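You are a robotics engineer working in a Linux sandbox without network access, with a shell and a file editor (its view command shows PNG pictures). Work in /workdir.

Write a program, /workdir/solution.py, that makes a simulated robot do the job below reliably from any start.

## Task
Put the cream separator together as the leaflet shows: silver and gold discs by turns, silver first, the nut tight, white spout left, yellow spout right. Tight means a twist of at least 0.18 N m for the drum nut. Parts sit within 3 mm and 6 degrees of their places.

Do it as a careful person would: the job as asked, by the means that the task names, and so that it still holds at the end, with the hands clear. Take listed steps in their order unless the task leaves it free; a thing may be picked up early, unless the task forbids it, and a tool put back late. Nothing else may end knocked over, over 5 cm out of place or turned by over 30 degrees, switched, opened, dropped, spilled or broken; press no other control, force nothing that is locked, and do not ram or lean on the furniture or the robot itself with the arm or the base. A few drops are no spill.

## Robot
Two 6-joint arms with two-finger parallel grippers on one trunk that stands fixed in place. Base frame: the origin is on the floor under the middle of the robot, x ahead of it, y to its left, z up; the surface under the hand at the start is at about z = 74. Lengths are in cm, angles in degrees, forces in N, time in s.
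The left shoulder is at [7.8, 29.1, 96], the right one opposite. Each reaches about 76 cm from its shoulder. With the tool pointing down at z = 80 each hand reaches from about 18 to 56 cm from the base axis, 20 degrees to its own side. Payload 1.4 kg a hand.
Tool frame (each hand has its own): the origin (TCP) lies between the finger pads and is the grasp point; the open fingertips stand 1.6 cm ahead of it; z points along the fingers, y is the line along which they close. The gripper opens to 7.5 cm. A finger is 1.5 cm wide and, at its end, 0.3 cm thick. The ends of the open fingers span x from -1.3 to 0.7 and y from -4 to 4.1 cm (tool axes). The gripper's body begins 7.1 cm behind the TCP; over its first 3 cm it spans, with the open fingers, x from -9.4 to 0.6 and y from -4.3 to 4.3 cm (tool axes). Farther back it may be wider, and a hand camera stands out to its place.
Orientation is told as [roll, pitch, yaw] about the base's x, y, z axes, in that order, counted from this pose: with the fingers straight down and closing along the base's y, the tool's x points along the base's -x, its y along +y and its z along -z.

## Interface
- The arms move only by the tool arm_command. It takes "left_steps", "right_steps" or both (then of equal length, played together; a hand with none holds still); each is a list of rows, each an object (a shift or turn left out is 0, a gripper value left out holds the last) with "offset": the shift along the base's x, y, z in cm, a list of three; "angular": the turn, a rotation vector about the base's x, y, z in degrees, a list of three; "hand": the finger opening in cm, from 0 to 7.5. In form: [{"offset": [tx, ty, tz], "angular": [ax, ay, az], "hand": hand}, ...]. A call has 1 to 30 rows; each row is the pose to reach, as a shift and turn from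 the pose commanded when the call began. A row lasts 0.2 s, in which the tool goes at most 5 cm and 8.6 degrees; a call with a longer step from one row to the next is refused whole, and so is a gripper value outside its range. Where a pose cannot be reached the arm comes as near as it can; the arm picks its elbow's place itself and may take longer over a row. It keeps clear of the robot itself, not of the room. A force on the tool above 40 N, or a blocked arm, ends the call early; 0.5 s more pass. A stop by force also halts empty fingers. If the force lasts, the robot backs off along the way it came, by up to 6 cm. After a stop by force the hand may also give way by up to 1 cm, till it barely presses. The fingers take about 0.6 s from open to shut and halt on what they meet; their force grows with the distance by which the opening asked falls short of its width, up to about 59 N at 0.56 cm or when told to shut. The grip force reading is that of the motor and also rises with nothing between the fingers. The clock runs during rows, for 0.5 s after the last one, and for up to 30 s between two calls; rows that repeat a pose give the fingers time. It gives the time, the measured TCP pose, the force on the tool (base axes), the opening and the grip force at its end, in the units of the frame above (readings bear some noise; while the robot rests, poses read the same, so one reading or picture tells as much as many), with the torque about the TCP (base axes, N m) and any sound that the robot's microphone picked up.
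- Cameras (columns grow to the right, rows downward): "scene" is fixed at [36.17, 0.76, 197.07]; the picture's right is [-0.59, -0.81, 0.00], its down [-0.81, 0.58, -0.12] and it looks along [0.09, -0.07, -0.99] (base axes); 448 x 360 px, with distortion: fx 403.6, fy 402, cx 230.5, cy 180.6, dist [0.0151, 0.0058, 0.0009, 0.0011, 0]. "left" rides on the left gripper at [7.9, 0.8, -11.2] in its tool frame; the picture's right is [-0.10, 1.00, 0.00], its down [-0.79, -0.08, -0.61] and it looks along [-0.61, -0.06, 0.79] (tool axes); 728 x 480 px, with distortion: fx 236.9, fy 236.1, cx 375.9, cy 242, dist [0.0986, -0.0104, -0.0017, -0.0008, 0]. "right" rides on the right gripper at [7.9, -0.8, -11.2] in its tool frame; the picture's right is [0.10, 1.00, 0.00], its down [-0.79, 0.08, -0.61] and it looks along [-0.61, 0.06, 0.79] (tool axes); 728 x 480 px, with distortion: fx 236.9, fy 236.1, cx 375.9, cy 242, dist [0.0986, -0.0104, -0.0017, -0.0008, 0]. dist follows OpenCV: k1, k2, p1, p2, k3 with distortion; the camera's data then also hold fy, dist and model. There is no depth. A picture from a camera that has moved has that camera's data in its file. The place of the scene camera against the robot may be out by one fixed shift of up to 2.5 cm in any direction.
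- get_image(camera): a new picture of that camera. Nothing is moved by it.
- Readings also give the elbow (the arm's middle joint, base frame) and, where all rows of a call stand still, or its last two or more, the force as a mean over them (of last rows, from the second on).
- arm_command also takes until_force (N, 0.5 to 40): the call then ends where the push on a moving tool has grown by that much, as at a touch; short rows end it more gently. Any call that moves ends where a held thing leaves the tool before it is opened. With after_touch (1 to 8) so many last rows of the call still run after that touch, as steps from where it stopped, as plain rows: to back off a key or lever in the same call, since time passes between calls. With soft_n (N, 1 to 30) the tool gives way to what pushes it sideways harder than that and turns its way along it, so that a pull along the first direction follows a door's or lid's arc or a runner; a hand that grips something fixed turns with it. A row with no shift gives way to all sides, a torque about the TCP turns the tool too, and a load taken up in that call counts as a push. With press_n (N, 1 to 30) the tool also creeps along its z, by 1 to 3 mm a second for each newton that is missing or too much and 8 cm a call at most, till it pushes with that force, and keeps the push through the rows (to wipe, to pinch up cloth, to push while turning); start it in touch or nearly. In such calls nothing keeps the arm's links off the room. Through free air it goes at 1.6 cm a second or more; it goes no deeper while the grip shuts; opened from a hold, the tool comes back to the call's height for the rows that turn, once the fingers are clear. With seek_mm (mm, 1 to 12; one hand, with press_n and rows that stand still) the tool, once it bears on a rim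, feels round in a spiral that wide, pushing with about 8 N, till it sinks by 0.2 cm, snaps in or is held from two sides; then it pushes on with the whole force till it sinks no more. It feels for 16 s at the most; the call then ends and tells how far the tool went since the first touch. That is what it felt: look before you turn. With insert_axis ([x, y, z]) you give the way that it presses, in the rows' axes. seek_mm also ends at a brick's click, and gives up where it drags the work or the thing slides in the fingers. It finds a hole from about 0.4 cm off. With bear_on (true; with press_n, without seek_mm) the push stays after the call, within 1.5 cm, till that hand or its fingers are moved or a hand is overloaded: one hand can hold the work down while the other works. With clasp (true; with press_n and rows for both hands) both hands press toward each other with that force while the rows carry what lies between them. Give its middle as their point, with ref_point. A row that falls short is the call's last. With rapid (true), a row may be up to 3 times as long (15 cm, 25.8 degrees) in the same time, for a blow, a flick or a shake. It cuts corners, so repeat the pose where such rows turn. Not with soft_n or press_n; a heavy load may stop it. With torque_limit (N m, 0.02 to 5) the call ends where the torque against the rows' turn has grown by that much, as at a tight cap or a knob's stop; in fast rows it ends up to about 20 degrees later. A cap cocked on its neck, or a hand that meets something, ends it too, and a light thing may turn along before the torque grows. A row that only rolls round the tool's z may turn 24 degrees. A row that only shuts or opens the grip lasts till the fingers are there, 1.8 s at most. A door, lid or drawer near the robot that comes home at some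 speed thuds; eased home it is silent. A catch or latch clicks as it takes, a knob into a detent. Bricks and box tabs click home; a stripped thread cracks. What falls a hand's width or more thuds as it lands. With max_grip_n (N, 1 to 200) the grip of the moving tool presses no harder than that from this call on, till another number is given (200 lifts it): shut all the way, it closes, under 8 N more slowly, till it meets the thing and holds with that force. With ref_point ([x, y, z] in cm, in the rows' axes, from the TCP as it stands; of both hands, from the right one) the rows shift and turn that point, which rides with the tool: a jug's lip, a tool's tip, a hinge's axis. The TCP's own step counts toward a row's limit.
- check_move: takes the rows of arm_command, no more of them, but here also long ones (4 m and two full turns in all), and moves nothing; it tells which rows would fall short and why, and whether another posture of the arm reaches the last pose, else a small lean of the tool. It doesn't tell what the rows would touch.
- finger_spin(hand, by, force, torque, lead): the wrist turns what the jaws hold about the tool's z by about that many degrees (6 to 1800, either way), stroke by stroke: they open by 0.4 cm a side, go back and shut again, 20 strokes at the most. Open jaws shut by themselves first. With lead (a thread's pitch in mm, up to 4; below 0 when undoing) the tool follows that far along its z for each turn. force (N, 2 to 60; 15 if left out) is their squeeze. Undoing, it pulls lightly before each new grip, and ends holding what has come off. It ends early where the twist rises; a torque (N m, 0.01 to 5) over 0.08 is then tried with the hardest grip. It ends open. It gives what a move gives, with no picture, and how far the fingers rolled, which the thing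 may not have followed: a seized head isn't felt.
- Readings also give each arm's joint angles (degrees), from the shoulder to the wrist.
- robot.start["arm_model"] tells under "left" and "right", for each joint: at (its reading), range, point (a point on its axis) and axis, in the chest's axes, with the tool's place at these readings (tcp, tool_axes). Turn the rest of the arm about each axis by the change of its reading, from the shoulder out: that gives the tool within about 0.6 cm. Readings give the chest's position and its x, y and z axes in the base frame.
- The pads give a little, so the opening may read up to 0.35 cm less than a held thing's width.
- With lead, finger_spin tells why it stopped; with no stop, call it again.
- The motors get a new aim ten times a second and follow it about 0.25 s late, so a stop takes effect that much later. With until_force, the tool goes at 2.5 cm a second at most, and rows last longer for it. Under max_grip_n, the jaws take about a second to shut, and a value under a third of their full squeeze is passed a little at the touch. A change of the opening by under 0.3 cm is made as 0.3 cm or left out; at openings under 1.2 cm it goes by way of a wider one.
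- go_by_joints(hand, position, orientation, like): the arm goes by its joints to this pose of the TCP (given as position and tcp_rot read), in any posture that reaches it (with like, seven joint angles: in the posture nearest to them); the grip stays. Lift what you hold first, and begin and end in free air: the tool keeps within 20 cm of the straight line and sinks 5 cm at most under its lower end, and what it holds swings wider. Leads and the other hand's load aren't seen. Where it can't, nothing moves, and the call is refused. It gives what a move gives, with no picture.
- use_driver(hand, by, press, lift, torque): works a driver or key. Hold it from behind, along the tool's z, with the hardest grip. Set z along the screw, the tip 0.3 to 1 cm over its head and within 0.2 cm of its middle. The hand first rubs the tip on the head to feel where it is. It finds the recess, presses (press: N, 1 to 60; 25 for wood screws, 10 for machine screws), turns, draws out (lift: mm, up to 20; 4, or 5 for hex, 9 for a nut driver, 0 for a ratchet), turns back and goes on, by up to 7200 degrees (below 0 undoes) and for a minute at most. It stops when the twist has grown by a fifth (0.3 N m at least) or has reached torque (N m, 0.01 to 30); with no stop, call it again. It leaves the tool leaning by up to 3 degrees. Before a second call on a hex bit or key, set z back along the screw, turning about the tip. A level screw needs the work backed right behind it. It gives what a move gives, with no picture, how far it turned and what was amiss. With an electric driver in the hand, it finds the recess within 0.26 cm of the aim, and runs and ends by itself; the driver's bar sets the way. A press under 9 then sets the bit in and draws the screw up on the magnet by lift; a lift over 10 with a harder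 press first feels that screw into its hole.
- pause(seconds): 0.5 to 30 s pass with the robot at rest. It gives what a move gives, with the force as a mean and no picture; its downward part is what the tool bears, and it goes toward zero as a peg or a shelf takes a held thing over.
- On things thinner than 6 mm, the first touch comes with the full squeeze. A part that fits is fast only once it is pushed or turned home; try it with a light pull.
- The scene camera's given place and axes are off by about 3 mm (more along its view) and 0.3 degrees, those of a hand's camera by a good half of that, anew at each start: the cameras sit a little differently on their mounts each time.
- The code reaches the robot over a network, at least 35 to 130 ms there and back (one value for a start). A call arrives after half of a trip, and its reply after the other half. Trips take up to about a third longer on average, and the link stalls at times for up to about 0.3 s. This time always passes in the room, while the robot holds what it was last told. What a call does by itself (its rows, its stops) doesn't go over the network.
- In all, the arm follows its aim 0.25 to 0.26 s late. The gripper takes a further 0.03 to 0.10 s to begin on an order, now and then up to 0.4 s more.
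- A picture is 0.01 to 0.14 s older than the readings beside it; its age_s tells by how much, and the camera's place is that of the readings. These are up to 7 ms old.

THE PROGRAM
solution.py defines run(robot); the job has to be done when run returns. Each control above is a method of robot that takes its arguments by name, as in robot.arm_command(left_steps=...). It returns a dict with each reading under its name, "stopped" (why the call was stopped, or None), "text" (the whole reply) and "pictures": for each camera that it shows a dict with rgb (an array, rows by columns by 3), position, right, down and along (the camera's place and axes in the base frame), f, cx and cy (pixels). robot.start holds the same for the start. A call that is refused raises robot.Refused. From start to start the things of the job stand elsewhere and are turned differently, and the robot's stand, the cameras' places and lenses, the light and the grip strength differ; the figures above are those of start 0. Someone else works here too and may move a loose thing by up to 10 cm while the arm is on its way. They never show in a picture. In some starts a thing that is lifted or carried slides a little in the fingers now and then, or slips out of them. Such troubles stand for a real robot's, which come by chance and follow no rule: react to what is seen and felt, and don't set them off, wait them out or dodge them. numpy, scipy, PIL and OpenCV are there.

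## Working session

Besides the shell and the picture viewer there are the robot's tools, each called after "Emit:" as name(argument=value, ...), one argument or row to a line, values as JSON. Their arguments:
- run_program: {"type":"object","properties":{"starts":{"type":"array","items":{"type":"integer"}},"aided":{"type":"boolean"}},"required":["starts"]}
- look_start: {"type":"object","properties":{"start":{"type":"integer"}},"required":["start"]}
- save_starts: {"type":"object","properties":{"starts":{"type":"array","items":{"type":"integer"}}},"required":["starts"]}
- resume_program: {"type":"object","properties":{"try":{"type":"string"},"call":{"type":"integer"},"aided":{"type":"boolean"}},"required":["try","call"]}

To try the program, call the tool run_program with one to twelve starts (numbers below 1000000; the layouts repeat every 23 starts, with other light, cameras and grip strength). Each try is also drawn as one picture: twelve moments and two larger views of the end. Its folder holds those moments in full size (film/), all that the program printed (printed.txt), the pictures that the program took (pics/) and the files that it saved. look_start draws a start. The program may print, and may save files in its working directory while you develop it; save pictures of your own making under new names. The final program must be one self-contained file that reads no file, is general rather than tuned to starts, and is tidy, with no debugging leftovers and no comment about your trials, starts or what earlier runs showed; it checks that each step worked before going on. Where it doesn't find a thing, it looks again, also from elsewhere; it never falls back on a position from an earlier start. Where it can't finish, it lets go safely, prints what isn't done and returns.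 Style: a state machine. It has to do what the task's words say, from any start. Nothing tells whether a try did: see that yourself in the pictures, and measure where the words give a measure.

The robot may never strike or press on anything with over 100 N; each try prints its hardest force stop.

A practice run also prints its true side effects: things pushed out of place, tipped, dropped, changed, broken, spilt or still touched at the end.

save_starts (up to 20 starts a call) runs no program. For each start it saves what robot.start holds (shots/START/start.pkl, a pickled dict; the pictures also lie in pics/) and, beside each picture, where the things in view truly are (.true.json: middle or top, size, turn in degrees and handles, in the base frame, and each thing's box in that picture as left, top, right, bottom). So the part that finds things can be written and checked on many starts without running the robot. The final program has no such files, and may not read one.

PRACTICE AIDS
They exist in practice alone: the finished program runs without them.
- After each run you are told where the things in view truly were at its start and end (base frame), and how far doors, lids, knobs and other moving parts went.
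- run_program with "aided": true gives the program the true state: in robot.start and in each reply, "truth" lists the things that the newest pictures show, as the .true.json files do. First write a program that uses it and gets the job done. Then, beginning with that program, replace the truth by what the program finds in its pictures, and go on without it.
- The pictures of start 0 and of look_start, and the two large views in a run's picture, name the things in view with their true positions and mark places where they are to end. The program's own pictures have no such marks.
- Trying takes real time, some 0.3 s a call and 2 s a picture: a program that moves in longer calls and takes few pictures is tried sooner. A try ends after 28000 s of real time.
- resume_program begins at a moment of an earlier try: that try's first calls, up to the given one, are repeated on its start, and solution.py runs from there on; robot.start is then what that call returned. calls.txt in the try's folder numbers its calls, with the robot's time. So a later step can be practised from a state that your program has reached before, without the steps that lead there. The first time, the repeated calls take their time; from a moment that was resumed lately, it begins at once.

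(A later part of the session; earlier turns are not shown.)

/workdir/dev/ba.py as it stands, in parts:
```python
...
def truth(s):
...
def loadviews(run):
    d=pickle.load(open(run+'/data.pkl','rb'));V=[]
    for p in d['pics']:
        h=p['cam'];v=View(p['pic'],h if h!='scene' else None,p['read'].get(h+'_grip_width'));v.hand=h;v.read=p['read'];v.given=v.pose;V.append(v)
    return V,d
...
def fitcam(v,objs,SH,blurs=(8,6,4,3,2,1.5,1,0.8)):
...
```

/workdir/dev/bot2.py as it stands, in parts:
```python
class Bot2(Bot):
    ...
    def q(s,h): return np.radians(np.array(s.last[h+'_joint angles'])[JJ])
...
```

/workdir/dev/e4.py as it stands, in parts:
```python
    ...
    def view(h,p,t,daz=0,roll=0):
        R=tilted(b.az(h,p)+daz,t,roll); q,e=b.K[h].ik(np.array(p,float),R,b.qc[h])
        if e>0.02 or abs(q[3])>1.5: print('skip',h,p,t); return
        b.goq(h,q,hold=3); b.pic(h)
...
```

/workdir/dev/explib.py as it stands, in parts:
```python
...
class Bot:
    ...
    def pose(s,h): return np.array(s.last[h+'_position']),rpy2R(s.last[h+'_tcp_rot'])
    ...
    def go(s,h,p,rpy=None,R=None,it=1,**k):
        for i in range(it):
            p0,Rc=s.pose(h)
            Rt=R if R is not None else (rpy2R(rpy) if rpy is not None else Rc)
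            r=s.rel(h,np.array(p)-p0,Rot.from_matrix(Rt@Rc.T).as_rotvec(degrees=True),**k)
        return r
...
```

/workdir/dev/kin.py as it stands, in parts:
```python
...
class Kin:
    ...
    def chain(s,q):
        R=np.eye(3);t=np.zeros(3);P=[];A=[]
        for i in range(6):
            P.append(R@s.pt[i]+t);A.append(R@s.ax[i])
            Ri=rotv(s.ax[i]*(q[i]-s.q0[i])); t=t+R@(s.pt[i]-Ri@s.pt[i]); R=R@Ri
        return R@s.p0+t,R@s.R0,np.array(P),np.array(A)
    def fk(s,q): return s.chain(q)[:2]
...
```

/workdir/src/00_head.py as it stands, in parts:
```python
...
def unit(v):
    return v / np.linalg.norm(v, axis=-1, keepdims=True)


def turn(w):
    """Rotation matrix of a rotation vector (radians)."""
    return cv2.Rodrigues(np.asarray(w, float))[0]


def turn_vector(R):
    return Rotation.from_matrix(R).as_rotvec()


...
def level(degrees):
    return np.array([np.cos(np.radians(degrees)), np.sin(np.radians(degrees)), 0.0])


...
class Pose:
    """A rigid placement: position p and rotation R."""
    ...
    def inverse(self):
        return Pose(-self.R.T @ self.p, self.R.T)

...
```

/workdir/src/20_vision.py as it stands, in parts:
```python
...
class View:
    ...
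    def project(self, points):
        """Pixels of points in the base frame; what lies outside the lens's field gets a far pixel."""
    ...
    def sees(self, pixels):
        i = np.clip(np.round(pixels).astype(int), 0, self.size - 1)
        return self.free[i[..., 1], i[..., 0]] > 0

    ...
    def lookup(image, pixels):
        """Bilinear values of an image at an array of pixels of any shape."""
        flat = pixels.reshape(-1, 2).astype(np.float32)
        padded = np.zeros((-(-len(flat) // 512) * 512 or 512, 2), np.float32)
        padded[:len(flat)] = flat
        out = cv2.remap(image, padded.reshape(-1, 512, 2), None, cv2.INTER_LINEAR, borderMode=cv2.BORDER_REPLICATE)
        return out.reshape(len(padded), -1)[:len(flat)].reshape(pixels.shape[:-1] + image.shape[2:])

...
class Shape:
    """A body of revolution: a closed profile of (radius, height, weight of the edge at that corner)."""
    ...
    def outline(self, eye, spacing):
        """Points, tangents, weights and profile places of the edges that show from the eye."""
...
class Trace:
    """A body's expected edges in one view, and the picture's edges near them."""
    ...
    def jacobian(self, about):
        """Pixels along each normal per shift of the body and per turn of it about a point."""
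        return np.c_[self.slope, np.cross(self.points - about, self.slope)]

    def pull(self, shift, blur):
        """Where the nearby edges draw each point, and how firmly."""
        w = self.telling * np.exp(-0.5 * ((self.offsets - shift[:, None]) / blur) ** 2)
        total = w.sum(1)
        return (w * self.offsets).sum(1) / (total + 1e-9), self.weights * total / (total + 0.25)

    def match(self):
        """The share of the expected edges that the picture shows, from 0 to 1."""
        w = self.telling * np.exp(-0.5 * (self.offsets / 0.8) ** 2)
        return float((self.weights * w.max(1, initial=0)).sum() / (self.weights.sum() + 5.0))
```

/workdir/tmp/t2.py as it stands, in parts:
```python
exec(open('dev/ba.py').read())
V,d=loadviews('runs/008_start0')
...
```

View /workdir/tmp/a.png

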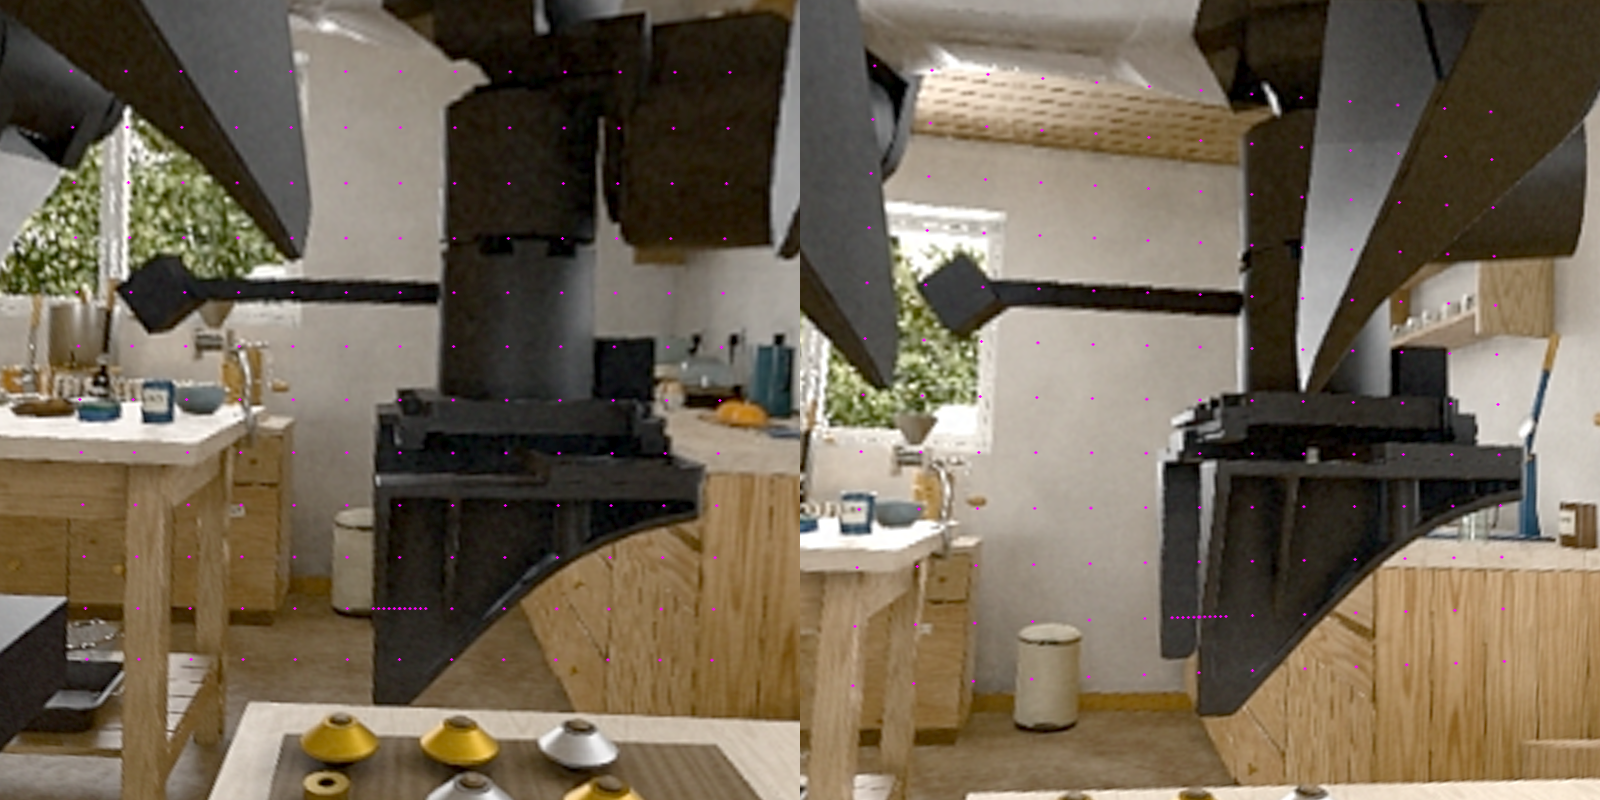

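```bash
cd /workdir; cat >> src/20_vision.py <<'E'


def edge_map(view, shape, centres, R=np.eye(3), pitch=6.0):
    """How well the picture's edges fit the body at each of some places that lie close together."""
    if not hasattr(view, "tensor"):
        gx, gy = (cv2.Sobel(view.tone, cv2.CV_32F, *d, scale=1.5 / 8) for d in ((1, 0), (0, 1)))
        xx, xy, yy = (gx * gx).sum(2), (gx * gy).sum(2), (gy * gy).sum(2)
        view.tensor = cv2.GaussianBlur(np.dstack([xx - yy, 2 * xy]) / (xx + yy + 0.07 ** 2)[..., None], (0, 0), 1.0)
    middle = Pose(centres.mean(0), R)
    eye = middle.inverse()(view.pose.p)
    local, tangents, weights, _ = shape.outline(eye, pitch * np.linalg.norm(eye) / view.focal[0])
    along = view.project(middle(local + 0.02 * tangents)) - view.project(middle(local))
    t = along / (np.linalg.norm(along, axis=1, keepdims=True) + 1e-9)
    facing = np.c_[t[:, 1] ** 2 - t[:, 0] ** 2, -2 * t[:, 0] * t[:, 1]]
    pixels = view.project(centres[:, None] + local @ R.T)
    w = weights * view.sees(pixels)
    return (w * (view.lookup(view.tensor, pixels) * facing).sum(2)).sum(1) / (w.sum(1) + 0.25 * weights.sum() + 1)


def grid_round(centre, reach, step):
    s = np.arange(-reach, reach + 1e-6, step)
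    return centre + np.stack([*np.meshgrid(s, s), np.zeros((len(s), len(s)))], -1).reshape(-1, 3)
E
cat >> dev/ba.py <<'E'
def truth2(s):
    O=truth(s)
    for o in O:
        if o[0]=='stand': o[1].p-=3.0*level(o[2]['yaw']+90)
    return O
def ties(pr):
    idx={};M=[]
    for i,(r,z,w) in enumerate(pr):
        M.append([idx.setdefault(('r',r),len(idx)),idx.setdefault(('z',z),len(idx))])
    return np.array(M),list(idx)
def bundle(sets,PR,blurs,fixed,geo=True,TI=None):
    # sets: list of (views, objs); objs: [kind,pose,truth or None, set of views to skip]
    for blur in blurs:
        SH={k:Shape(v) for k,v in PR.items()}
        n=0;go={}
        for k in PR: go[k]=n;n+=len(TI[k][1])
        ng=n;off=[]
        for V,O in sets: off.append((n,n+6*len(V)));n+=6*len(V)+3*len(O)
        prior=np.zeros(n);pm=np.zeros(n)
        for k in PR:
            for j,key in enumerate(TI[k][1]):
                prior[go[k]+j]=1e7 if (not geo or key[1]==0 or key in fixed.get(k,())) else 30
        blocks=[]
        for (V,O),(a,b) in zip(sets,off):
            for j,o in enumerate(O):
                prior[b+3*j:b+3*j+3]=[1e3,1e3,1e5] if o[2] else [.1,.1,1e5]
                if o[2]: pm[b+3*j:b+3*j+2]=(o[3]-o[1].p)[:2]
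            for i,v in enumerate(V):
                prior[a+6*i:a+6*i+6]=[10]*3+[1e4]*3
                pm[a+6*i:a+6*i+6]=np.r_[v.pose.p-v.prior.p,turn_vector(v.pose.R@v.prior.R.T)]
                v.sc=[]
                for j,o in enumerate(O):
                    if not v.sees(v.project(o[1].p+UP*SH[o[0]].height/2+SH[o[0]].radius*np.array([[1,0,0],[-1,0,0],[0,1,0],[0,-1,0]]))).any(): continue
                    if np.linalg.norm(o[1].p-v.pose.p)>20+3*SH[o[0]].radius or (i,j) in o[4]: continue
                    oth=[(SH[q[0]],q[1]) for q in O if q is not o and np.linalg.norm(q[1].p-o[1].p)<18 and np.linalg.norm(q[1].p-v.pose.p)<np.linalg.norm(o[1].p-v.pose.p)+2]
                    t=Trace(v,SH[o[0]],o[1],2.5*blur+1,oth)
                    if t.count<15: continue
                    v.sc.append((j,t.match(),t.count))
                    if blur<1.6 and t.match()<0.25: continue
                    M,keys=TI[o[0]];G=np.zeros((t.count,len(keys)))
                    i0=np.floor(t.places).astype(int);u=t.places-i0;i1=(i0+1)%len(M)
                    rad=unit(t.local*[1,1,0])@o[1].R.T;jr=(rad*t.slope).sum(1);jz=t.slope@o[1].axis;ar=np.arange(t.count)
                    for ii,ww in((i0,1-u),(i1,u)):
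                        np.add.at(G,(ar,M[ii,0]),ww*jr);np.add.at(G,(ar,M[ii,1]),ww*jz)
                    blocks.append((t,np.c_[t.jacobian(v.pose.p),t.slope,G],np.r_[a+6*i+np.arange(6),b+3*j+np.arange(3),go[o[0]]+np.arange(len(keys))]))
        x=np.zeros(n)
        for it in range(3):
            H=np.diag(prior);g=prior*pm
            for t,J,ix in blocks:
                m,w=t.pull(J@x[ix],blur);w=w/blur**2;H[np.ix_(ix,ix)]+=J.T@(J*w[:,None]);g[ix]+=J.T@(w*m)
            x=np.linalg.solve(H,g)
        for k in PR: PR[k]=np.array(PR[k],float);PR[k][:,:2]+=x[go[k]+TI[k][0]]
        for (V,O),(a,b) in zip(sets,off):
            for i,v in enumerate(V): d=x[a+6*i:a+6*i+6];v.pose=Pose(v.pose.p-d[:3],turn(-d[3:])@v.pose.R)
            for j,o in enumerate(O): o[1].p+=x[b+3*j:b+3*j+3]
        print('blur',blur,'match %.3f'%np.mean([t.match() for t,_,_ in blocks]),len(blocks))
def readq(v): return np.radians(np.array(v.read[v.hand+'_joint angles'])[[0,1,3,4,5,6]])
E
cat > tmp/t3.py <<'E'
exec(open('dev/ba.py').read())
SH={k:Shape(v) for k,v in PROFILES.items()}
sets=[]
for s in (0,25,21):
    V,d=loadviews(f'runs/008_start{s}');V=V[4:];O=truth2(s)
    O=[o for o in O if o[2]['tilt']==0]
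    for o in O: o+= [o[1].p.copy(),set()]
    for h,ks in(('left',('disc','foot')),('right',('yellow','white','chamber','stand'))):
        W=[v for v in V if v.hand==h];E=[]
        for v in W:
            sc,n=fitcam(v,[o for o in O if o[0] in ks],SH)
            if n>300: E.append(np.r_[v.given.R.T@(v.pose.p-v.given.p),turn_vector(v.given.R.T@v.pose.R),sc])
        E=np.array(E);m=np.median(E,0);print(s,h,m[:3],np.degrees(m[3:6]),m[6],E[:,:3].std(0),np.degrees(E[:,3:6].std(0)))
        for v in W:
            v.prior=v.pose=v.given*Pose(m[:3],turn(m[3:6]))
    yl=[o for o in O if o[0]=='yellow'][0][1].p;g=[o for o in O if o[0]=='disc'];g0=min(g,key=lambda o:o[1].p[0])[1].p
    for k,c,h in(('nut',g0+[0,-7,0],'left'),('float',yl+[-11,1,0],'right'),('plug',yl+[-11,-7.5,0],'right'),('bowl',yl+[8,-28,0],'right')):
        c=c.copy();c[2]=74.8;G=grid_round(c,7,.2)
        sc=sum(edge_map(v,SH[k],G) for v in V if v.hand==h and v.sees(v.project(c+UP)) and np.linalg.norm(c-v.pose.p)<32)
        print(k,G[sc.argmax()],sc.max());O.append([k,Pose(G[sc.argmax()]),None,None,set()])
    sets.append((V,O))
PR=dict(PROFILES);TI={k:ties(v) for k,v in PR.items()}
fixed={'disc':[('z',1.7)],'foot':[('z',9.7)],'hood':[('z',7.2)],'stand':[('z',11.8)],'white':[('z',5.6)],'yellow':[('z',4.6)],'chamber':[('z',4.0)]}
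bundle(sets,PR,[3,2],fixed,False,TI)
bundle(sets,PR,[3,2,1.5,1.2,1,.8,.8],fixed,True,TI)
for k in PR: print(' "%s":'%k,[tuple(float(x) for x in r) for r in np.round(PR[k],2)],',')
for V,O in sets:
    for v in V:
        for a in('tone','tensor'): v.__dict__.pop(a,None)
pickle.dump((sets,PR),open('tmp/ba1.pkl','wb'))
E
time python3 tmp/t3.py
```

```text
0 left [-0.29 -0.26 -0.2 ] [-1.49  0.95 -1.53] 0.5132184926334461 [0.27 0.22 0.15] [0.5  0.49 0.43]
0 right [ 0.28 -0.7  -0.66] [-3.47 -0.62  0.16] 0.5235407307112677 [0.52 0.52 0.56] [1.13 0.99 0.81]
nut [36.1 36.2 74.8] 3.3841031655457967
float [ 40.3  -26.55  74.8 ] 2.428331730038371
plug [ 40.1  -34.45  74.8 ] 1.192525824126578
bowl [ 58.7  -56.35  74.8 ] 0.42911658532185715
25 left [-0.1  -0.4  -0.54] [-3.59 -0.22 -1.38] 0.5447665081523596 [1.21 2.06 1.25] [3.49 1.94 2.02]
25 right [ 0.46 -0.19 -0.12] [ 0.32 -1.72  1.52] 0.42514511931294063 [0.43 0.46 0.53] [1.04 0.86 0.86]
nut [37.  33.8 74.8] 2.562606707301616
float [ 38.93 -25.05  74.8 ] 2.32792119248927
plug [ 40.33 -34.35  74.8 ] 1.4617118585771427
bowl [ 66.73 -55.85  74.8 ] 0.24320108580426986
21 left [ 0.11 -0.01 -0.26] [-1.58  0.43 -0.29] 0.5415968925650374 [0.26 0.19 0.1 ] [0.44 0.57 0.34]
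21 right [-0.22  0.21 -0.24] [3.01 0.34 0.43] 0.3152601273608704 [2.1  2.44 1.68] [4.73 3.33 2.25]
nut [37.6 39.  74.8] 3.276923889820413
float [ 35.5  -25.36  74.8 ] 1.447430785996102
plug [ 39.5  -35.86  74.8 ] 1.0126709091243171
bowl [ 63.7  -58.16  74.8 ] 0.5100680509200979
blur 3 match 0.272 388
blur 2 match 0.394 393
blur 3 match 0.449 396
blur 2 match 0.504 391
blur 1.5 match 0.574 368
blur 1.2 match 0.611 373
blur 1 match 0.635 376
blur 0.8 match 0.651 377
blur 0.8 match 0.657 377
 "disc": [(0.82, 1.5, 0.0), (2.6, 0.0, 0.0), (2.82, 0.0, 0.5), (2.82, 0.18, 1.0), (1.28, 1.7, 1.0), (0.82, 1.7, 1.0)] ,
 "neck": [(0.81, 1.5, 0.0), (2.6, 0.0, 0.0), (2.85, 0.0, 0.5), (2.85, 0.09, 1.0), (1.28, 1.57, 0.5), (1.28, 2.81, 1.0), (0.81, 2.81, 1.0)] ,
 "foot": [(0.0, 0.0, 0.0), (3.42, 0.0, 0.5), (3.42, 0.97, 1.0), (2.46, 0.97, 1.0), (1.26, 2.09, 0.5), (1.26, 2.11, 1.0), (0.79, 2.11, 0.3), (0.79, 7.94, 0.5), (0.6, 8.2, 0.0), (0.6, 9.48, 0.3), (0.49, 9.7, 1.0), (0.0, 9.7, 0.0)] ,
 "hood": [(0.82, 6.0, 0.0), (3.05, 4.2, 0.0), (3.05, -0.0, 0.0), (3.31, -0.0, 0.5), (3.31, 4.48, 1.0), (1.8, 6.04, 0.5), (1.8, 7.2, 1.0), (0.82, 7.2, 1.0)] ,
 "nut": [(0.57, -0.0, 0.0), (1.49, -0.0, 0.5), (1.49, 1.37, 1.0), (0.57, 1.37, 1.0)] ,
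 "stand": [(0.0, 0.0, 0.0), (7.3, 0.0, 1.0), (7.3, 0.8, 0.5), (6.98, 1.59, 0.5), (5.2, 1.59, 0.3), (4.52, 8.15, 0.3), (5.19, 9.13, 0.3), (5.19, 11.7, 1.0), (5.01, 11.8, 0.5), (5.01, 11.8, 1.0), (5.01, 10.01, 0.3), (0.0, 10.01, 0.0)] ,
 "white": [(4.04, 0.0, 1.0), (5.6, 0.0, 0.0), (5.9, -0.23, 1.0), (5.9, 5.38, 1.0), (5.77, 5.6, 0.5), (5.76, 5.6, 1.0), (5.76, 0.59, 0.5), (4.04, 0.59, 0.0), (4.04, 2.44, 1.0), (4.04, 2.44, 1.0)] ,
 "yellow": [(2.4, 0.9, 1.0), (5.51, 0.0, 0.0), (5.82, 0.61, 1.0), (5.82, 4.45, 1.0), (5.52, 4.6, 0.5), (5.53, 4.6, 1.0), (5.53, 0.95, 0.5), (2.4, 0.95, 1.0)] ,
 "chamber": [(0.0, 0.5, 0.0), (5.72, -0.0, 0.0), (5.8, 0.73, 1.0), (5.8, 4.0, 1.0), (5.54, 4.0, 1.0), (5.54, 1.07, 0.5), (2.95, 1.07, 0.3), (2.95, 1.54, 1.0), (2.94, 1.54, 1.0), (2.94, 1.07, 0.5), (0.0, 1.07, 0.0)] ,
 "float": [(0.0, 0.0, 0.0), (2.63, 0.0, 1.0), (2.63, 0.85, 0.7), (2.64, 0.85, 0.7), (0.79, 0.85, 0.3), (0.79, 2.28, 0.5), (0.6, 2.51, 0.7), (0.0, 2.51, 0.0)] ,
 "plug": [(0.0, 0.0, 0.0), (0.58, 0.0, 0.0), (0.58, 8.58, 0.0), (1.2, 8.58, 1.0), (1.2, 10.46, 0.5), (1.04, 10.51, 1.0), (0.0, 10.51, 0.0)] ,
 "bowl": [(0.57, 0.0, 0.0), (5.46, 0.0, 0.5), (5.46, 0.04, 0.5), (8.09, 3.78, 0.7), (8.09, 8.45, 1.0), (8.09, 8.45, 1.0), (8.09, 3.77, 0.7), (5.7, 0.91, 0.5), (1.23, 0.91, 0.0), (1.23, 3.21, 1.0), (0.57, 3.21, 1.0)] ,
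real	0m27.337s
user	0m25.887s
sys	0m1.674s
```

```bash
cd /workdir; cat > tmp/t4.py <<'E'
exec(open('dev/ba.py').read())
sets,PR=pickle.load(open('tmp/ba1.pkl','rb'))
rim=Shape([(0,0.1,0),(2.75,0.1,0),(2.75,0.18,1),(1.27,1.7,0),(0,1.7,0)])
for name,f in(('log',lambda x:np.log(x+25)),('gam',lambda x:x/128),('g1.5',lambda x:(x/128)**1.5),('lin',lambda x:(x/128)**2.2)):
  for V,O in sets:
    res={}
    for v in V:
        if v.hand!='left':continue
        v.tone=f(cv2.GaussianBlur(v.rgb.astype(np.float32),(0,0),0.01));v.tone=cv2.GaussianBlur(v.tone,(0,0),.6).astype(np.float32)
        for o in O:
            if o[0]!='disc':continue
            t=Trace(v,rim,o[1],4)
            if t.count<30: continue
            k=(t.places==2)&(abs(unit(t.local*[1,1,0])@o[1].R.T@unit((v.pose.p-o[1].p)*[1,1,0]))<0.5)
            jr=((unit(t.local*[1,1,0])@o[1].R.T)*t.slope).sum(1)
            off=t.offsets[np.arange(t.count),t.telling.argmax(1)]*np.sign(jr)
            res.setdefault(o[2]['name'][:4],[]).append((np.median(off[k]),np.median(abs(jr[k]))))
    print(name,{k:np.polyfit(np.array(a)[:,1],np.array(a)[:,0],1).round(3).tolist()+[round(np.median(np.array(a)[:,0]),2)] for k,a in res.items()})
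V,O=sets[0];v=V[5]
for V,O in sets:
  for h in('left','right'):
    v=[v for v in V if v.hand==h][3]; print(h,v.focal,v.centre,v.dist)
E
python3 tmp/t4.py
```

```text
log {'gold': [0.143, -1.058, np.float64(0.75)], 'silv': [0.075, 0.018, np.float64(0.8)]}
log {'gold': [0.147, -1.146, np.float64(0.74)], 'silv': [0.088, -0.472, np.float64(0.72)]}
log {'silv': [0.011, 0.568, np.float64(0.88)], 'gold': [0.068, -0.328, np.float64(0.74)]}
gam {'gold': [0.113, -0.72, np.float64(0.68)], 'silv': [0.065, -0.065, np.float64(0.63)]}
gam {'gold': [0.129, -0.985, np.float64(0.64)], 'silv': [0.086, -0.56, np.float64(0.59)]}
gam {'silv': [0.031, 0.22, np.float64(0.64)], 'gold': [0.029, 0.17, np.float64(0.66)]}
g1.5 {'gold': [0.1, -0.647, np.float64(0.57)], 'silv': [0.062, -0.141, np.float64(0.54)]}
g1.5 {'gold': [0.124, -0.99, np.float64(0.57)], 'silv': [0.087, -0.566, np.float64(0.53)]}
g1.5 {'silv': [0.057, -0.106, np.float64(0.53)], 'gold': [0.059, -0.175, np.float64(0.56)]}
lin {'gold': [0.095, -0.74, np.float64(0.38)], 'silv': [0.057, -0.226, np.float64(0.39)]}
lin {'gold': [0.114, -0.947, np.float64(0.5)], 'silv': [0.064, -0.342, np.float64(0.45)]}
lin {'silv': [0.061, -0.22, np.float64(0.36)], 'gold': [0.028, 0.014, np.float64(0.41)]}
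left [236.9 236.1] [375.9 242. ] [ 0.1  -0.01 -0.   -0.    0.  ]
right [236.9 236.1] [375.9 242. ] [ 0.1  -0.01 -0.   -0.    0.  ]
left [236.9 236.1] [375.9 242. ] [ 0.1  -0.01 -0.   -0.    0.  ]
right [236.9 236.1] [375.9 242. ] [ 0.1  -0.01 -0.   -0.    0.  ]
left [236.9 236.1] [375.9 242. ] [ 0.1  -0.01 -0.   -0.    0.  ]
right [236.9 236.1] [375.9 242. ] [ 0.1  -0.01 -0.   -0.    0.  ]
```

```bash
cd /workdir; cat > tmp/t5.py <<'E'
exec(open('dev/ba.py').read());exec(open('dev/kin.py').read())
from scipy.optimize import least_squares
sets,PR=pickle.load(open('tmp/ba1.pkl','rb'))
for s,(V,O) in zip((0,25,21),sets):
  st=pickle.load(open(f'shots/{s}/start.pkl','rb'))
  for h in('left','right'):
    K=Kin(st['arm_model'][h],st['chest position'],st['chest axes'])
    W=[v for v in V if v.hand==h]; prev=None;D=[]
    for v in W:
        q=readq(v);sg=np.sign(q-prev) if prev is not None else np.zeros(6);prev=q
        if sum(c for j,m,c in v.sc if m>.4)<(350 if h=='left' else 500): continue
        p,R,P,A=K.chain(q);C=v.given.p
        J=np.vstack([np.cross(A,C-P).T,A.T])
        e=np.r_[v.pose.p-C,turn_vector(v.pose.R@v.given.R.T)]
        # gravity torques
        ms=[(1,(P[1]+P[2])/2,1.3),(2,(P[2]+P[3])/2,1.0),(3,P[4],.45),(4,P[5],.4),(5,P[5]+R[:,2]*4,.7)]
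        tau=np.array([sum(m*9.81*np.cross(c-P[i],-UP)@A[i]/100 for l,c,m in ms if l>=i) for i in range(6)])
        D.append((J,e,tau,sg,R,C,v))
    def fit(name,cols):
        # errors expressed at a point 17 cm before the camera
        A=[];b=[]
        for J,e,tau,sg,R,C,v in D:
            d=17*v.given.R@unit(np.array([0,-.4,1.]));S=np.eye(6);S[:3,3:]=np.cross(np.eye(3),d).T;S[:3]*=10;S[3:]*=57.3*3
            A.append(S@cols(J,tau,sg,R));b.append(S@e)
        A=np.vstack(A);b=np.concatenate(b);x=np.linalg.solve(A.T@A+np.eye(A.shape[1])*30,A.T@b);r=(b-A@x).reshape(-1,6)
        print(s,h,len(D),name,'res mm',r[:,:3].std(0),'deg',r[:,3:].std(0)/3,'x',np.degrees(x))
    mount=lambda R:np.block([[R/5.73*57.3,np.zeros((3,3))],[np.zeros((3,3)),R*.2]])
    fit('off',lambda J,t,s,R:J)
    fit('off+flex',lambda J,t,s,R:np.c_[J,(J*t)[:,1:4]])
    fit('off+flex+play',lambda J,t,s,R:np.c_[J,(J*t)[:,1:4],J*s])
    fit('off+flex+mount',lambda J,t,s,R:np.c_[J,(J*t)[:,1:4],mount(R)])
E
python3 tmp/t5.py
```

```text
0 left 11 off res mm [1.16 1.52 1.9 ] deg [0.17 0.18 0.2 ] x [-0.01 -1.08  1.6  -1.48 -0.27  1.69]
0 left 11 off+flex res mm [0.79 1.55 0.75] deg [0.17 0.32 0.2 ] x [-0.01 -2.41  0.78 -1.76 -0.28  1.68  0.09  0.25 -0.2 ]
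0 left 11 off+flex+play res mm [0.76 1.51 0.59] deg [0.17 0.33 0.2 ] x [ 0.   -2.55  0.85 -1.77 -0.26  1.71  0.11  0.24 -0.18 -0.03 -0.05  0.    0.01  0.01 -0.03]
0 left 11 off+flex+mount res mm [0.87 1.29 0.67] deg [0.17 0.28 0.19] x [ 0.28 -1.4   0.49 -1.72  0.06  2.23  0.06  0.22 -0.35  0.6   1.73 -1.48  1.46 -0.43  1.25]
0 right 16 off res mm [2.12 2.47 3.25] deg [0.42 0.29 0.3 ] x [-0.02 -3.39  4.6  -4.2   0.35  0.79]
0 right 16 off+flex res mm [1.57 2.42 1.85] deg [0.5  0.51 0.3 ] x [-0.01 -5.81  3.11 -4.24  0.36  0.8   0.22  0.37 -0.47]
0 right 16 off+flex+play res mm [1.37 2.4  1.65] deg [0.49 0.53 0.29] x [-0.01 -6.04  3.11 -4.35  0.37  0.77  0.24  0.39 -0.44  0.03 -0.22 -0.14 -0.02 -0.04 -0.06]
0 right 16 off+flex+mount res mm [1.17 2.25 1.33] deg [0.39 0.43 0.33] x [ 0.26 -3.8   2.78 -2.63  0.56  1.39  0.17 -0.07  0.23  4.1  -1.55  0.91 -0.58 -5.49 -1.64]
25 left 12 off res mm [1.61 2.28 3.94] deg [0.2  0.25 0.26] x [-0.28 -2.85  3.34 -3.16 -1.29  0.83]
25 left 12 off+flex res mm [0.81 2.5  1.45] deg [0.24 0.61 0.26] x [-0.29 -5.79  3.26 -4.   -1.31  0.81  0.23  0.18  0.18]
25 left 12 off+flex+play res mm [0.84 2.45 1.37] deg [0.25 0.6  0.26] x [-0.29 -5.9   3.01 -3.97 -1.36  0.83  0.24  0.23  0.08 -0.01 -0.05  0.01 -0.08  0.17 -0.07]
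25 left 12 off+flex+mount res mm [0.77 2.25 1.18] deg [0.28 0.46 0.23] x [ 0.17 -3.38  1.85 -4.13 -0.29  1.81  0.11  0.42 -0.73 -0.37  2.63 -4.34  4.85 -1.15  2.72]
25 right 12 off res mm [0.89 1.05 1.01] deg [0.29 0.27 0.17] x [0.22 0.16 0.1  0.32 0.95 2.56]
25 right 12 off+flex res mm [0.84 1.03 0.9 ] deg [0.27 0.27 0.17] x [ 0.22  0.42 -0.87  0.15  0.96  2.56 -0.03  0.16  0.24]
25 right 12 off+flex+play res mm [0.74 0.82 0.91] deg [0.26 0.25 0.13] x [ 0.22  0.34 -0.99  0.1   0.93  2.49 -0.02  0.18  0.29 -0.07 -0.03  0.02  0.05  0.09 -0.1 ]
25 right 12 off+flex+mount res mm [0.79 1.   0.89] deg [0.27 0.23 0.16] x [ 0.32 -0.22 -0.48 -0.05  1.31  2.42 -0.    0.16  0.39 -0.6  -0.05  0.78 -1.77  0.61  1.19]
21 left 10 off res mm [1.33 1.63 1.53] deg [0.22 0.26 0.19] x [-0.05 -1.14  1.09 -1.16  0.12  0.33]
21 left 10 off+flex res mm [0.67 1.73 0.87] deg [0.22 0.38 0.19] x [-0.05 -1.89  0.05 -1.48  0.11  0.32  0.05  0.26  0.01]
21 left 10 off+flex+play res mm [0.67 1.74 0.73] deg [0.22 0.39 0.18] x [-0.06 -2.1   0.16 -1.51  0.09  0.33  0.07  0.24 -0.   -0.01 -0.06 -0.   -0.04  0.04 -0.04]
21 left 10 off+flex+mount res mm [0.79 1.02 0.83] deg [0.18 0.38 0.17] x [ 0.46 -0.35 -0.53 -1.74  0.84  0.64 -0.02  0.35 -0.47 -0.33  2.16 -2.99  3.2  -0.26 -0.99]
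21 right 13 off res mm [1.43 3.22 3.21] deg [0.19 0.37 0.28] x [-0.06  2.98 -3.86  4.5   0.11  0.32]
21 right 13 off+flex res mm [1.25 3.3  1.92] deg [0.17 0.54 0.28] x [-0.06  5.73 -6.6   4.88  0.11  0.32 -0.26  0.39 -0.06]
21 right 13 off+flex+play res mm [1.29 2.42 1.84] deg [0.17 0.53 0.3 ] x [-0.1   5.64 -7.17  4.91  0.07  0.24 -0.25  0.5  -0.13 -0.28 -0.05  0.04  0.03 -0.04 -0.14]
21 right 13 off+flex+mount res mm [1.3  3.07 1.91] deg [0.2  0.51 0.26] x [ 0.33  5.84 -6.72  4.61  0.49  1.04 -0.26  0.41 -0.13  0.47 -2.21 -0.6  -1.43  1.5  -1.59]
```

```bash
cd /workdir; python3 - <<'E'
s=open('tmp/t5.py').read()
s=s[:s.index("    fit('off',")]
s=s.replace("cols(J,tau,sg,R)","cols(J,tau,sg,R,C-K.fk(readq(v))[0])")
s+='''    def tool(R,d):
        M=np.zeros((6,6));M[:3,:3]=R*57.3;M[3:,3:]=R;M[:3,3:]=np.cross(R.T,d).T;return M
    fit('tool',lambda J,t,s,R,d:tool(R,d))
    fit('tool+base',lambda J,t,s,R,d:np.c_[tool(R,d),np.eye(6)[:,:3]*57.3])
    fit('tool+flex',lambda J,t,s,R,d:np.c_[tool(R,d),(J*t)[:,1:4]])
    fit('tool+off',lambda J,t,s,R,d:np.c_[tool(R,d),J[:,:5]])
    fit('tool+off+flex',lambda J,t,s,R,d:np.c_[tool(R,d),J[:,:5],(J*t)[:,1:4]])
'''
open('tmp/t6.py','w').write(s)
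E
python3 tmp/t6.py
```

```text
0 left 11 tool res mm [0.92 1.62 1.1 ] deg [0.37 0.19 0.19] x [ 0.1  -0.15 -0.2   0.42 -1.2  -1.77]
0 left 11 tool+base res mm [0.97 1.54 0.98] deg [0.37 0.19 0.19] x [-0.06 -0.1  -0.25  0.42 -1.2  -1.77 -0.14 -0.05 -0.11]
0 left 11 tool+flex res mm [1.   1.52 1.01] deg [0.34 0.2  0.19] x [ 0.18 -0.15 -0.28  0.42 -1.08 -1.77  0.02 -0.02 -0.2 ]
0 left 11 tool+off res mm [1.   1.38 0.95] deg [0.24 0.18 0.19] x [ 0.19  0.08 -0.34  0.26 -0.61 -2.    0.29 -0.1   0.54 -1.05 -0.01]
0 left 11 tool+off+flex res mm [0.87 1.29 0.67] deg [0.17 0.28 0.19] x [ 0.09  0.04 -0.28  0.3  -0.09 -1.98  0.29 -1.39  0.48 -1.72  0.07  0.06  0.22 -0.36]
0 right 16 tool res mm [1.15 2.29 2.08] deg [0.78 0.54 0.44] x [ 0.23 -0.07 -0.54  0.31 -3.37  0.82]
0 right 16 tool+base res mm [1.25 2.17 1.81] deg [0.78 0.54 0.44] x [ 0.1  -0.13 -0.24  0.31 -3.37  0.82 -0.26  0.1   0.22]
0 right 16 tool+flex res mm [1.38 2.11 2.05] deg [0.59 0.46 0.39] x [ 0.57 -0.07 -0.44  0.31 -2.62  0.82 -0.02 -0.03 -0.54]
0 right 16 tool+off res mm [1.22 2.25 1.96] deg [0.4  0.35 0.35] x [ 0.54 -0.1  -0.33 -0.09 -1.71  1.05  0.25 -1.22  1.38 -1.92  0.52]
0 right 16 tool+off+flex res mm [1.17 2.25 1.33] deg [0.39 0.43 0.33] x [ 0.5  -0.1   0.01 -0.12 -1.11  1.06  0.26 -3.79  2.77 -2.62  0.56  0.17 -0.07  0.24]
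25 left 12 tool res mm [0.85 2.51 2.32] deg [0.86 0.31 0.2 ] x [-0.13 -0.16 -0.76  1.49 -2.96 -1.21]
25 left 12 tool+base res mm [1.25 2.21 1.88] deg [0.87 0.31 0.2 ] x [-0.48 -0.03 -0.73  1.49 -2.96 -1.21 -0.38 -0.12 -0.12]
25 left 12 tool+flex res mm [1.08 2.37 2.3 ] deg [0.79 0.33 0.21] x [ 0.01 -0.15 -0.83  1.47 -2.58 -1.2   0.    0.01 -0.56]
25 left 12 tool+off res mm [1.07 2.35 1.95] deg [0.45 0.26 0.22] x [ 0.08  0.13 -0.94  0.88 -1.22 -1.31  0.19 -0.86  1.97 -2.93 -0.44]
25 left 12 tool+off+flex res mm [0.77 2.25 1.18] deg [0.28 0.46 0.23] x [-0.1   0.06 -0.81  0.99 -0.23 -1.28  0.18 -3.37  1.84 -4.13 -0.27  0.11  0.42 -0.74]
25 right 12 tool res mm [1.4  1.42 0.96] deg [0.31 0.45 0.16] x [0.24 0.08 0.09 0.73 0.66 2.39]
25 right 12 tool+base res mm [0.78 1.41 1.01] deg [0.31 0.45 0.16] x [ 0.02  0.25 -0.32  0.73  0.66  2.39 -0.02 -0.18 -0.47]
25 right 12 tool+flex res mm [1.17 0.97 0.94] deg [0.29 0.41 0.17] x [-0.11  0.07  0.02  0.76  0.16  2.38 -0.01  0.08  0.12]
25 right 12 tool+off res mm [0.8  1.01 0.99] deg [0.28 0.26 0.16] x [-0.13  0.2  -0.01 -0.28  0.12  2.65  0.31 -0.07  0.59 -0.02  1.24]
25 right 12 tool+off+flex res mm [0.79 1.   0.89] deg [0.27 0.23 0.16] x [-0.08  0.22  0.15 -0.36  0.13  2.66  0.32 -0.23 -0.47 -0.05  1.31 -0.    0.16  0.39]
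21 left 10 tool res mm [1.07 1.73 1.01] deg [0.32 0.36 0.18] x [-0.2   0.1  -0.4   0.12 -1.35 -0.48]
21 left 10 tool+base res mm [0.89 1.76 0.87] deg [0.32 0.36 0.18] x [-0.32 -0.   -0.38  0.12 -1.35 -0.48 -0.13  0.11 -0.04]
21 left 10 tool+flex res mm [0.98 1.58 1.11] deg [0.26 0.33 0.18] x [ 0.08  0.12 -0.32  0.09 -1.02 -0.47  0.01 -0.09  0.1 ]
21 left 10 tool+off res mm [0.97 1.03 0.84] deg [0.22 0.35 0.17] x [ 0.02  0.26 -0.51  0.59 -0.36 -0.85  0.47 -0.21  0.61 -1.37  0.78]
21 left 10 tool+off+flex res mm [0.79 1.01 0.83] deg [0.18 0.38 0.17] x [-0.07  0.23 -0.54  0.66 -0.05 -0.84  0.47 -0.33 -0.55 -1.75  0.86 -0.03  0.36 -0.49]
21 right 13 tool res mm [1.68 3.43 3.6 ] deg [1.1  0.58 0.37] x [ 0.42 -0.11  0.47  0.01  3.61  0.46]
21 right 13 tool+base res mm [1.7  3.32 3.21] deg [1.1  0.58 0.37] x [ 0.4  -0.32 -0.22  0.01  3.61  0.46  0.32  0.22 -0.64]
21 right 13 tool+flex res mm [1.42 3.33 3.37] deg [0.76 0.48 0.31] x [-0.08 -0.11  0.16  0.01  2.52  0.46  0.05  0.03  0.59]
21 right 13 tool+off res mm [1.43 3.06 2.9 ] deg [0.32 0.3  0.25] x [ 0.07 -0.22  0.2  -0.3   0.94  0.75  0.35  2.24 -3.07  3.69  0.5 ]
21 right 13 tool+off+flex res mm [1.3  3.07 1.91] deg [0.2  0.51 0.26] x [ 0.15 -0.21 -0.07 -0.29  0.3   0.73  0.34  5.83 -6.72  4.61  0.49 -0.26  0.41 -0.13]
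```

```bash
cd /workdir; python3 - <<'E'
import pickle,cv2,numpy as np
ims=[]
for s in [2,4,5,7,8,9,13,16,27,28,31,33,34,36,38,39,12,19,22,30]:
    d=pickle.load(open(f'shots/{s}/start.pkl','rb'))
    h='left' if s%2 else 'right'
    im=cv2.resize(d['pictures'][h]['rgb'][90:340,:,::-1],None,fx=.62,fy=.62,interpolation=cv2.INTER_AREA);cv2.putText(im,str(s),(5,20),0,0.7,(0,255,0),2);ims.append(im)
cv2.imwrite('tmp/a.png',np.vstack([np.hstack(ims[i:i+4]) for i in range(0,20,4)]))
E
```

```text
(no output)
```

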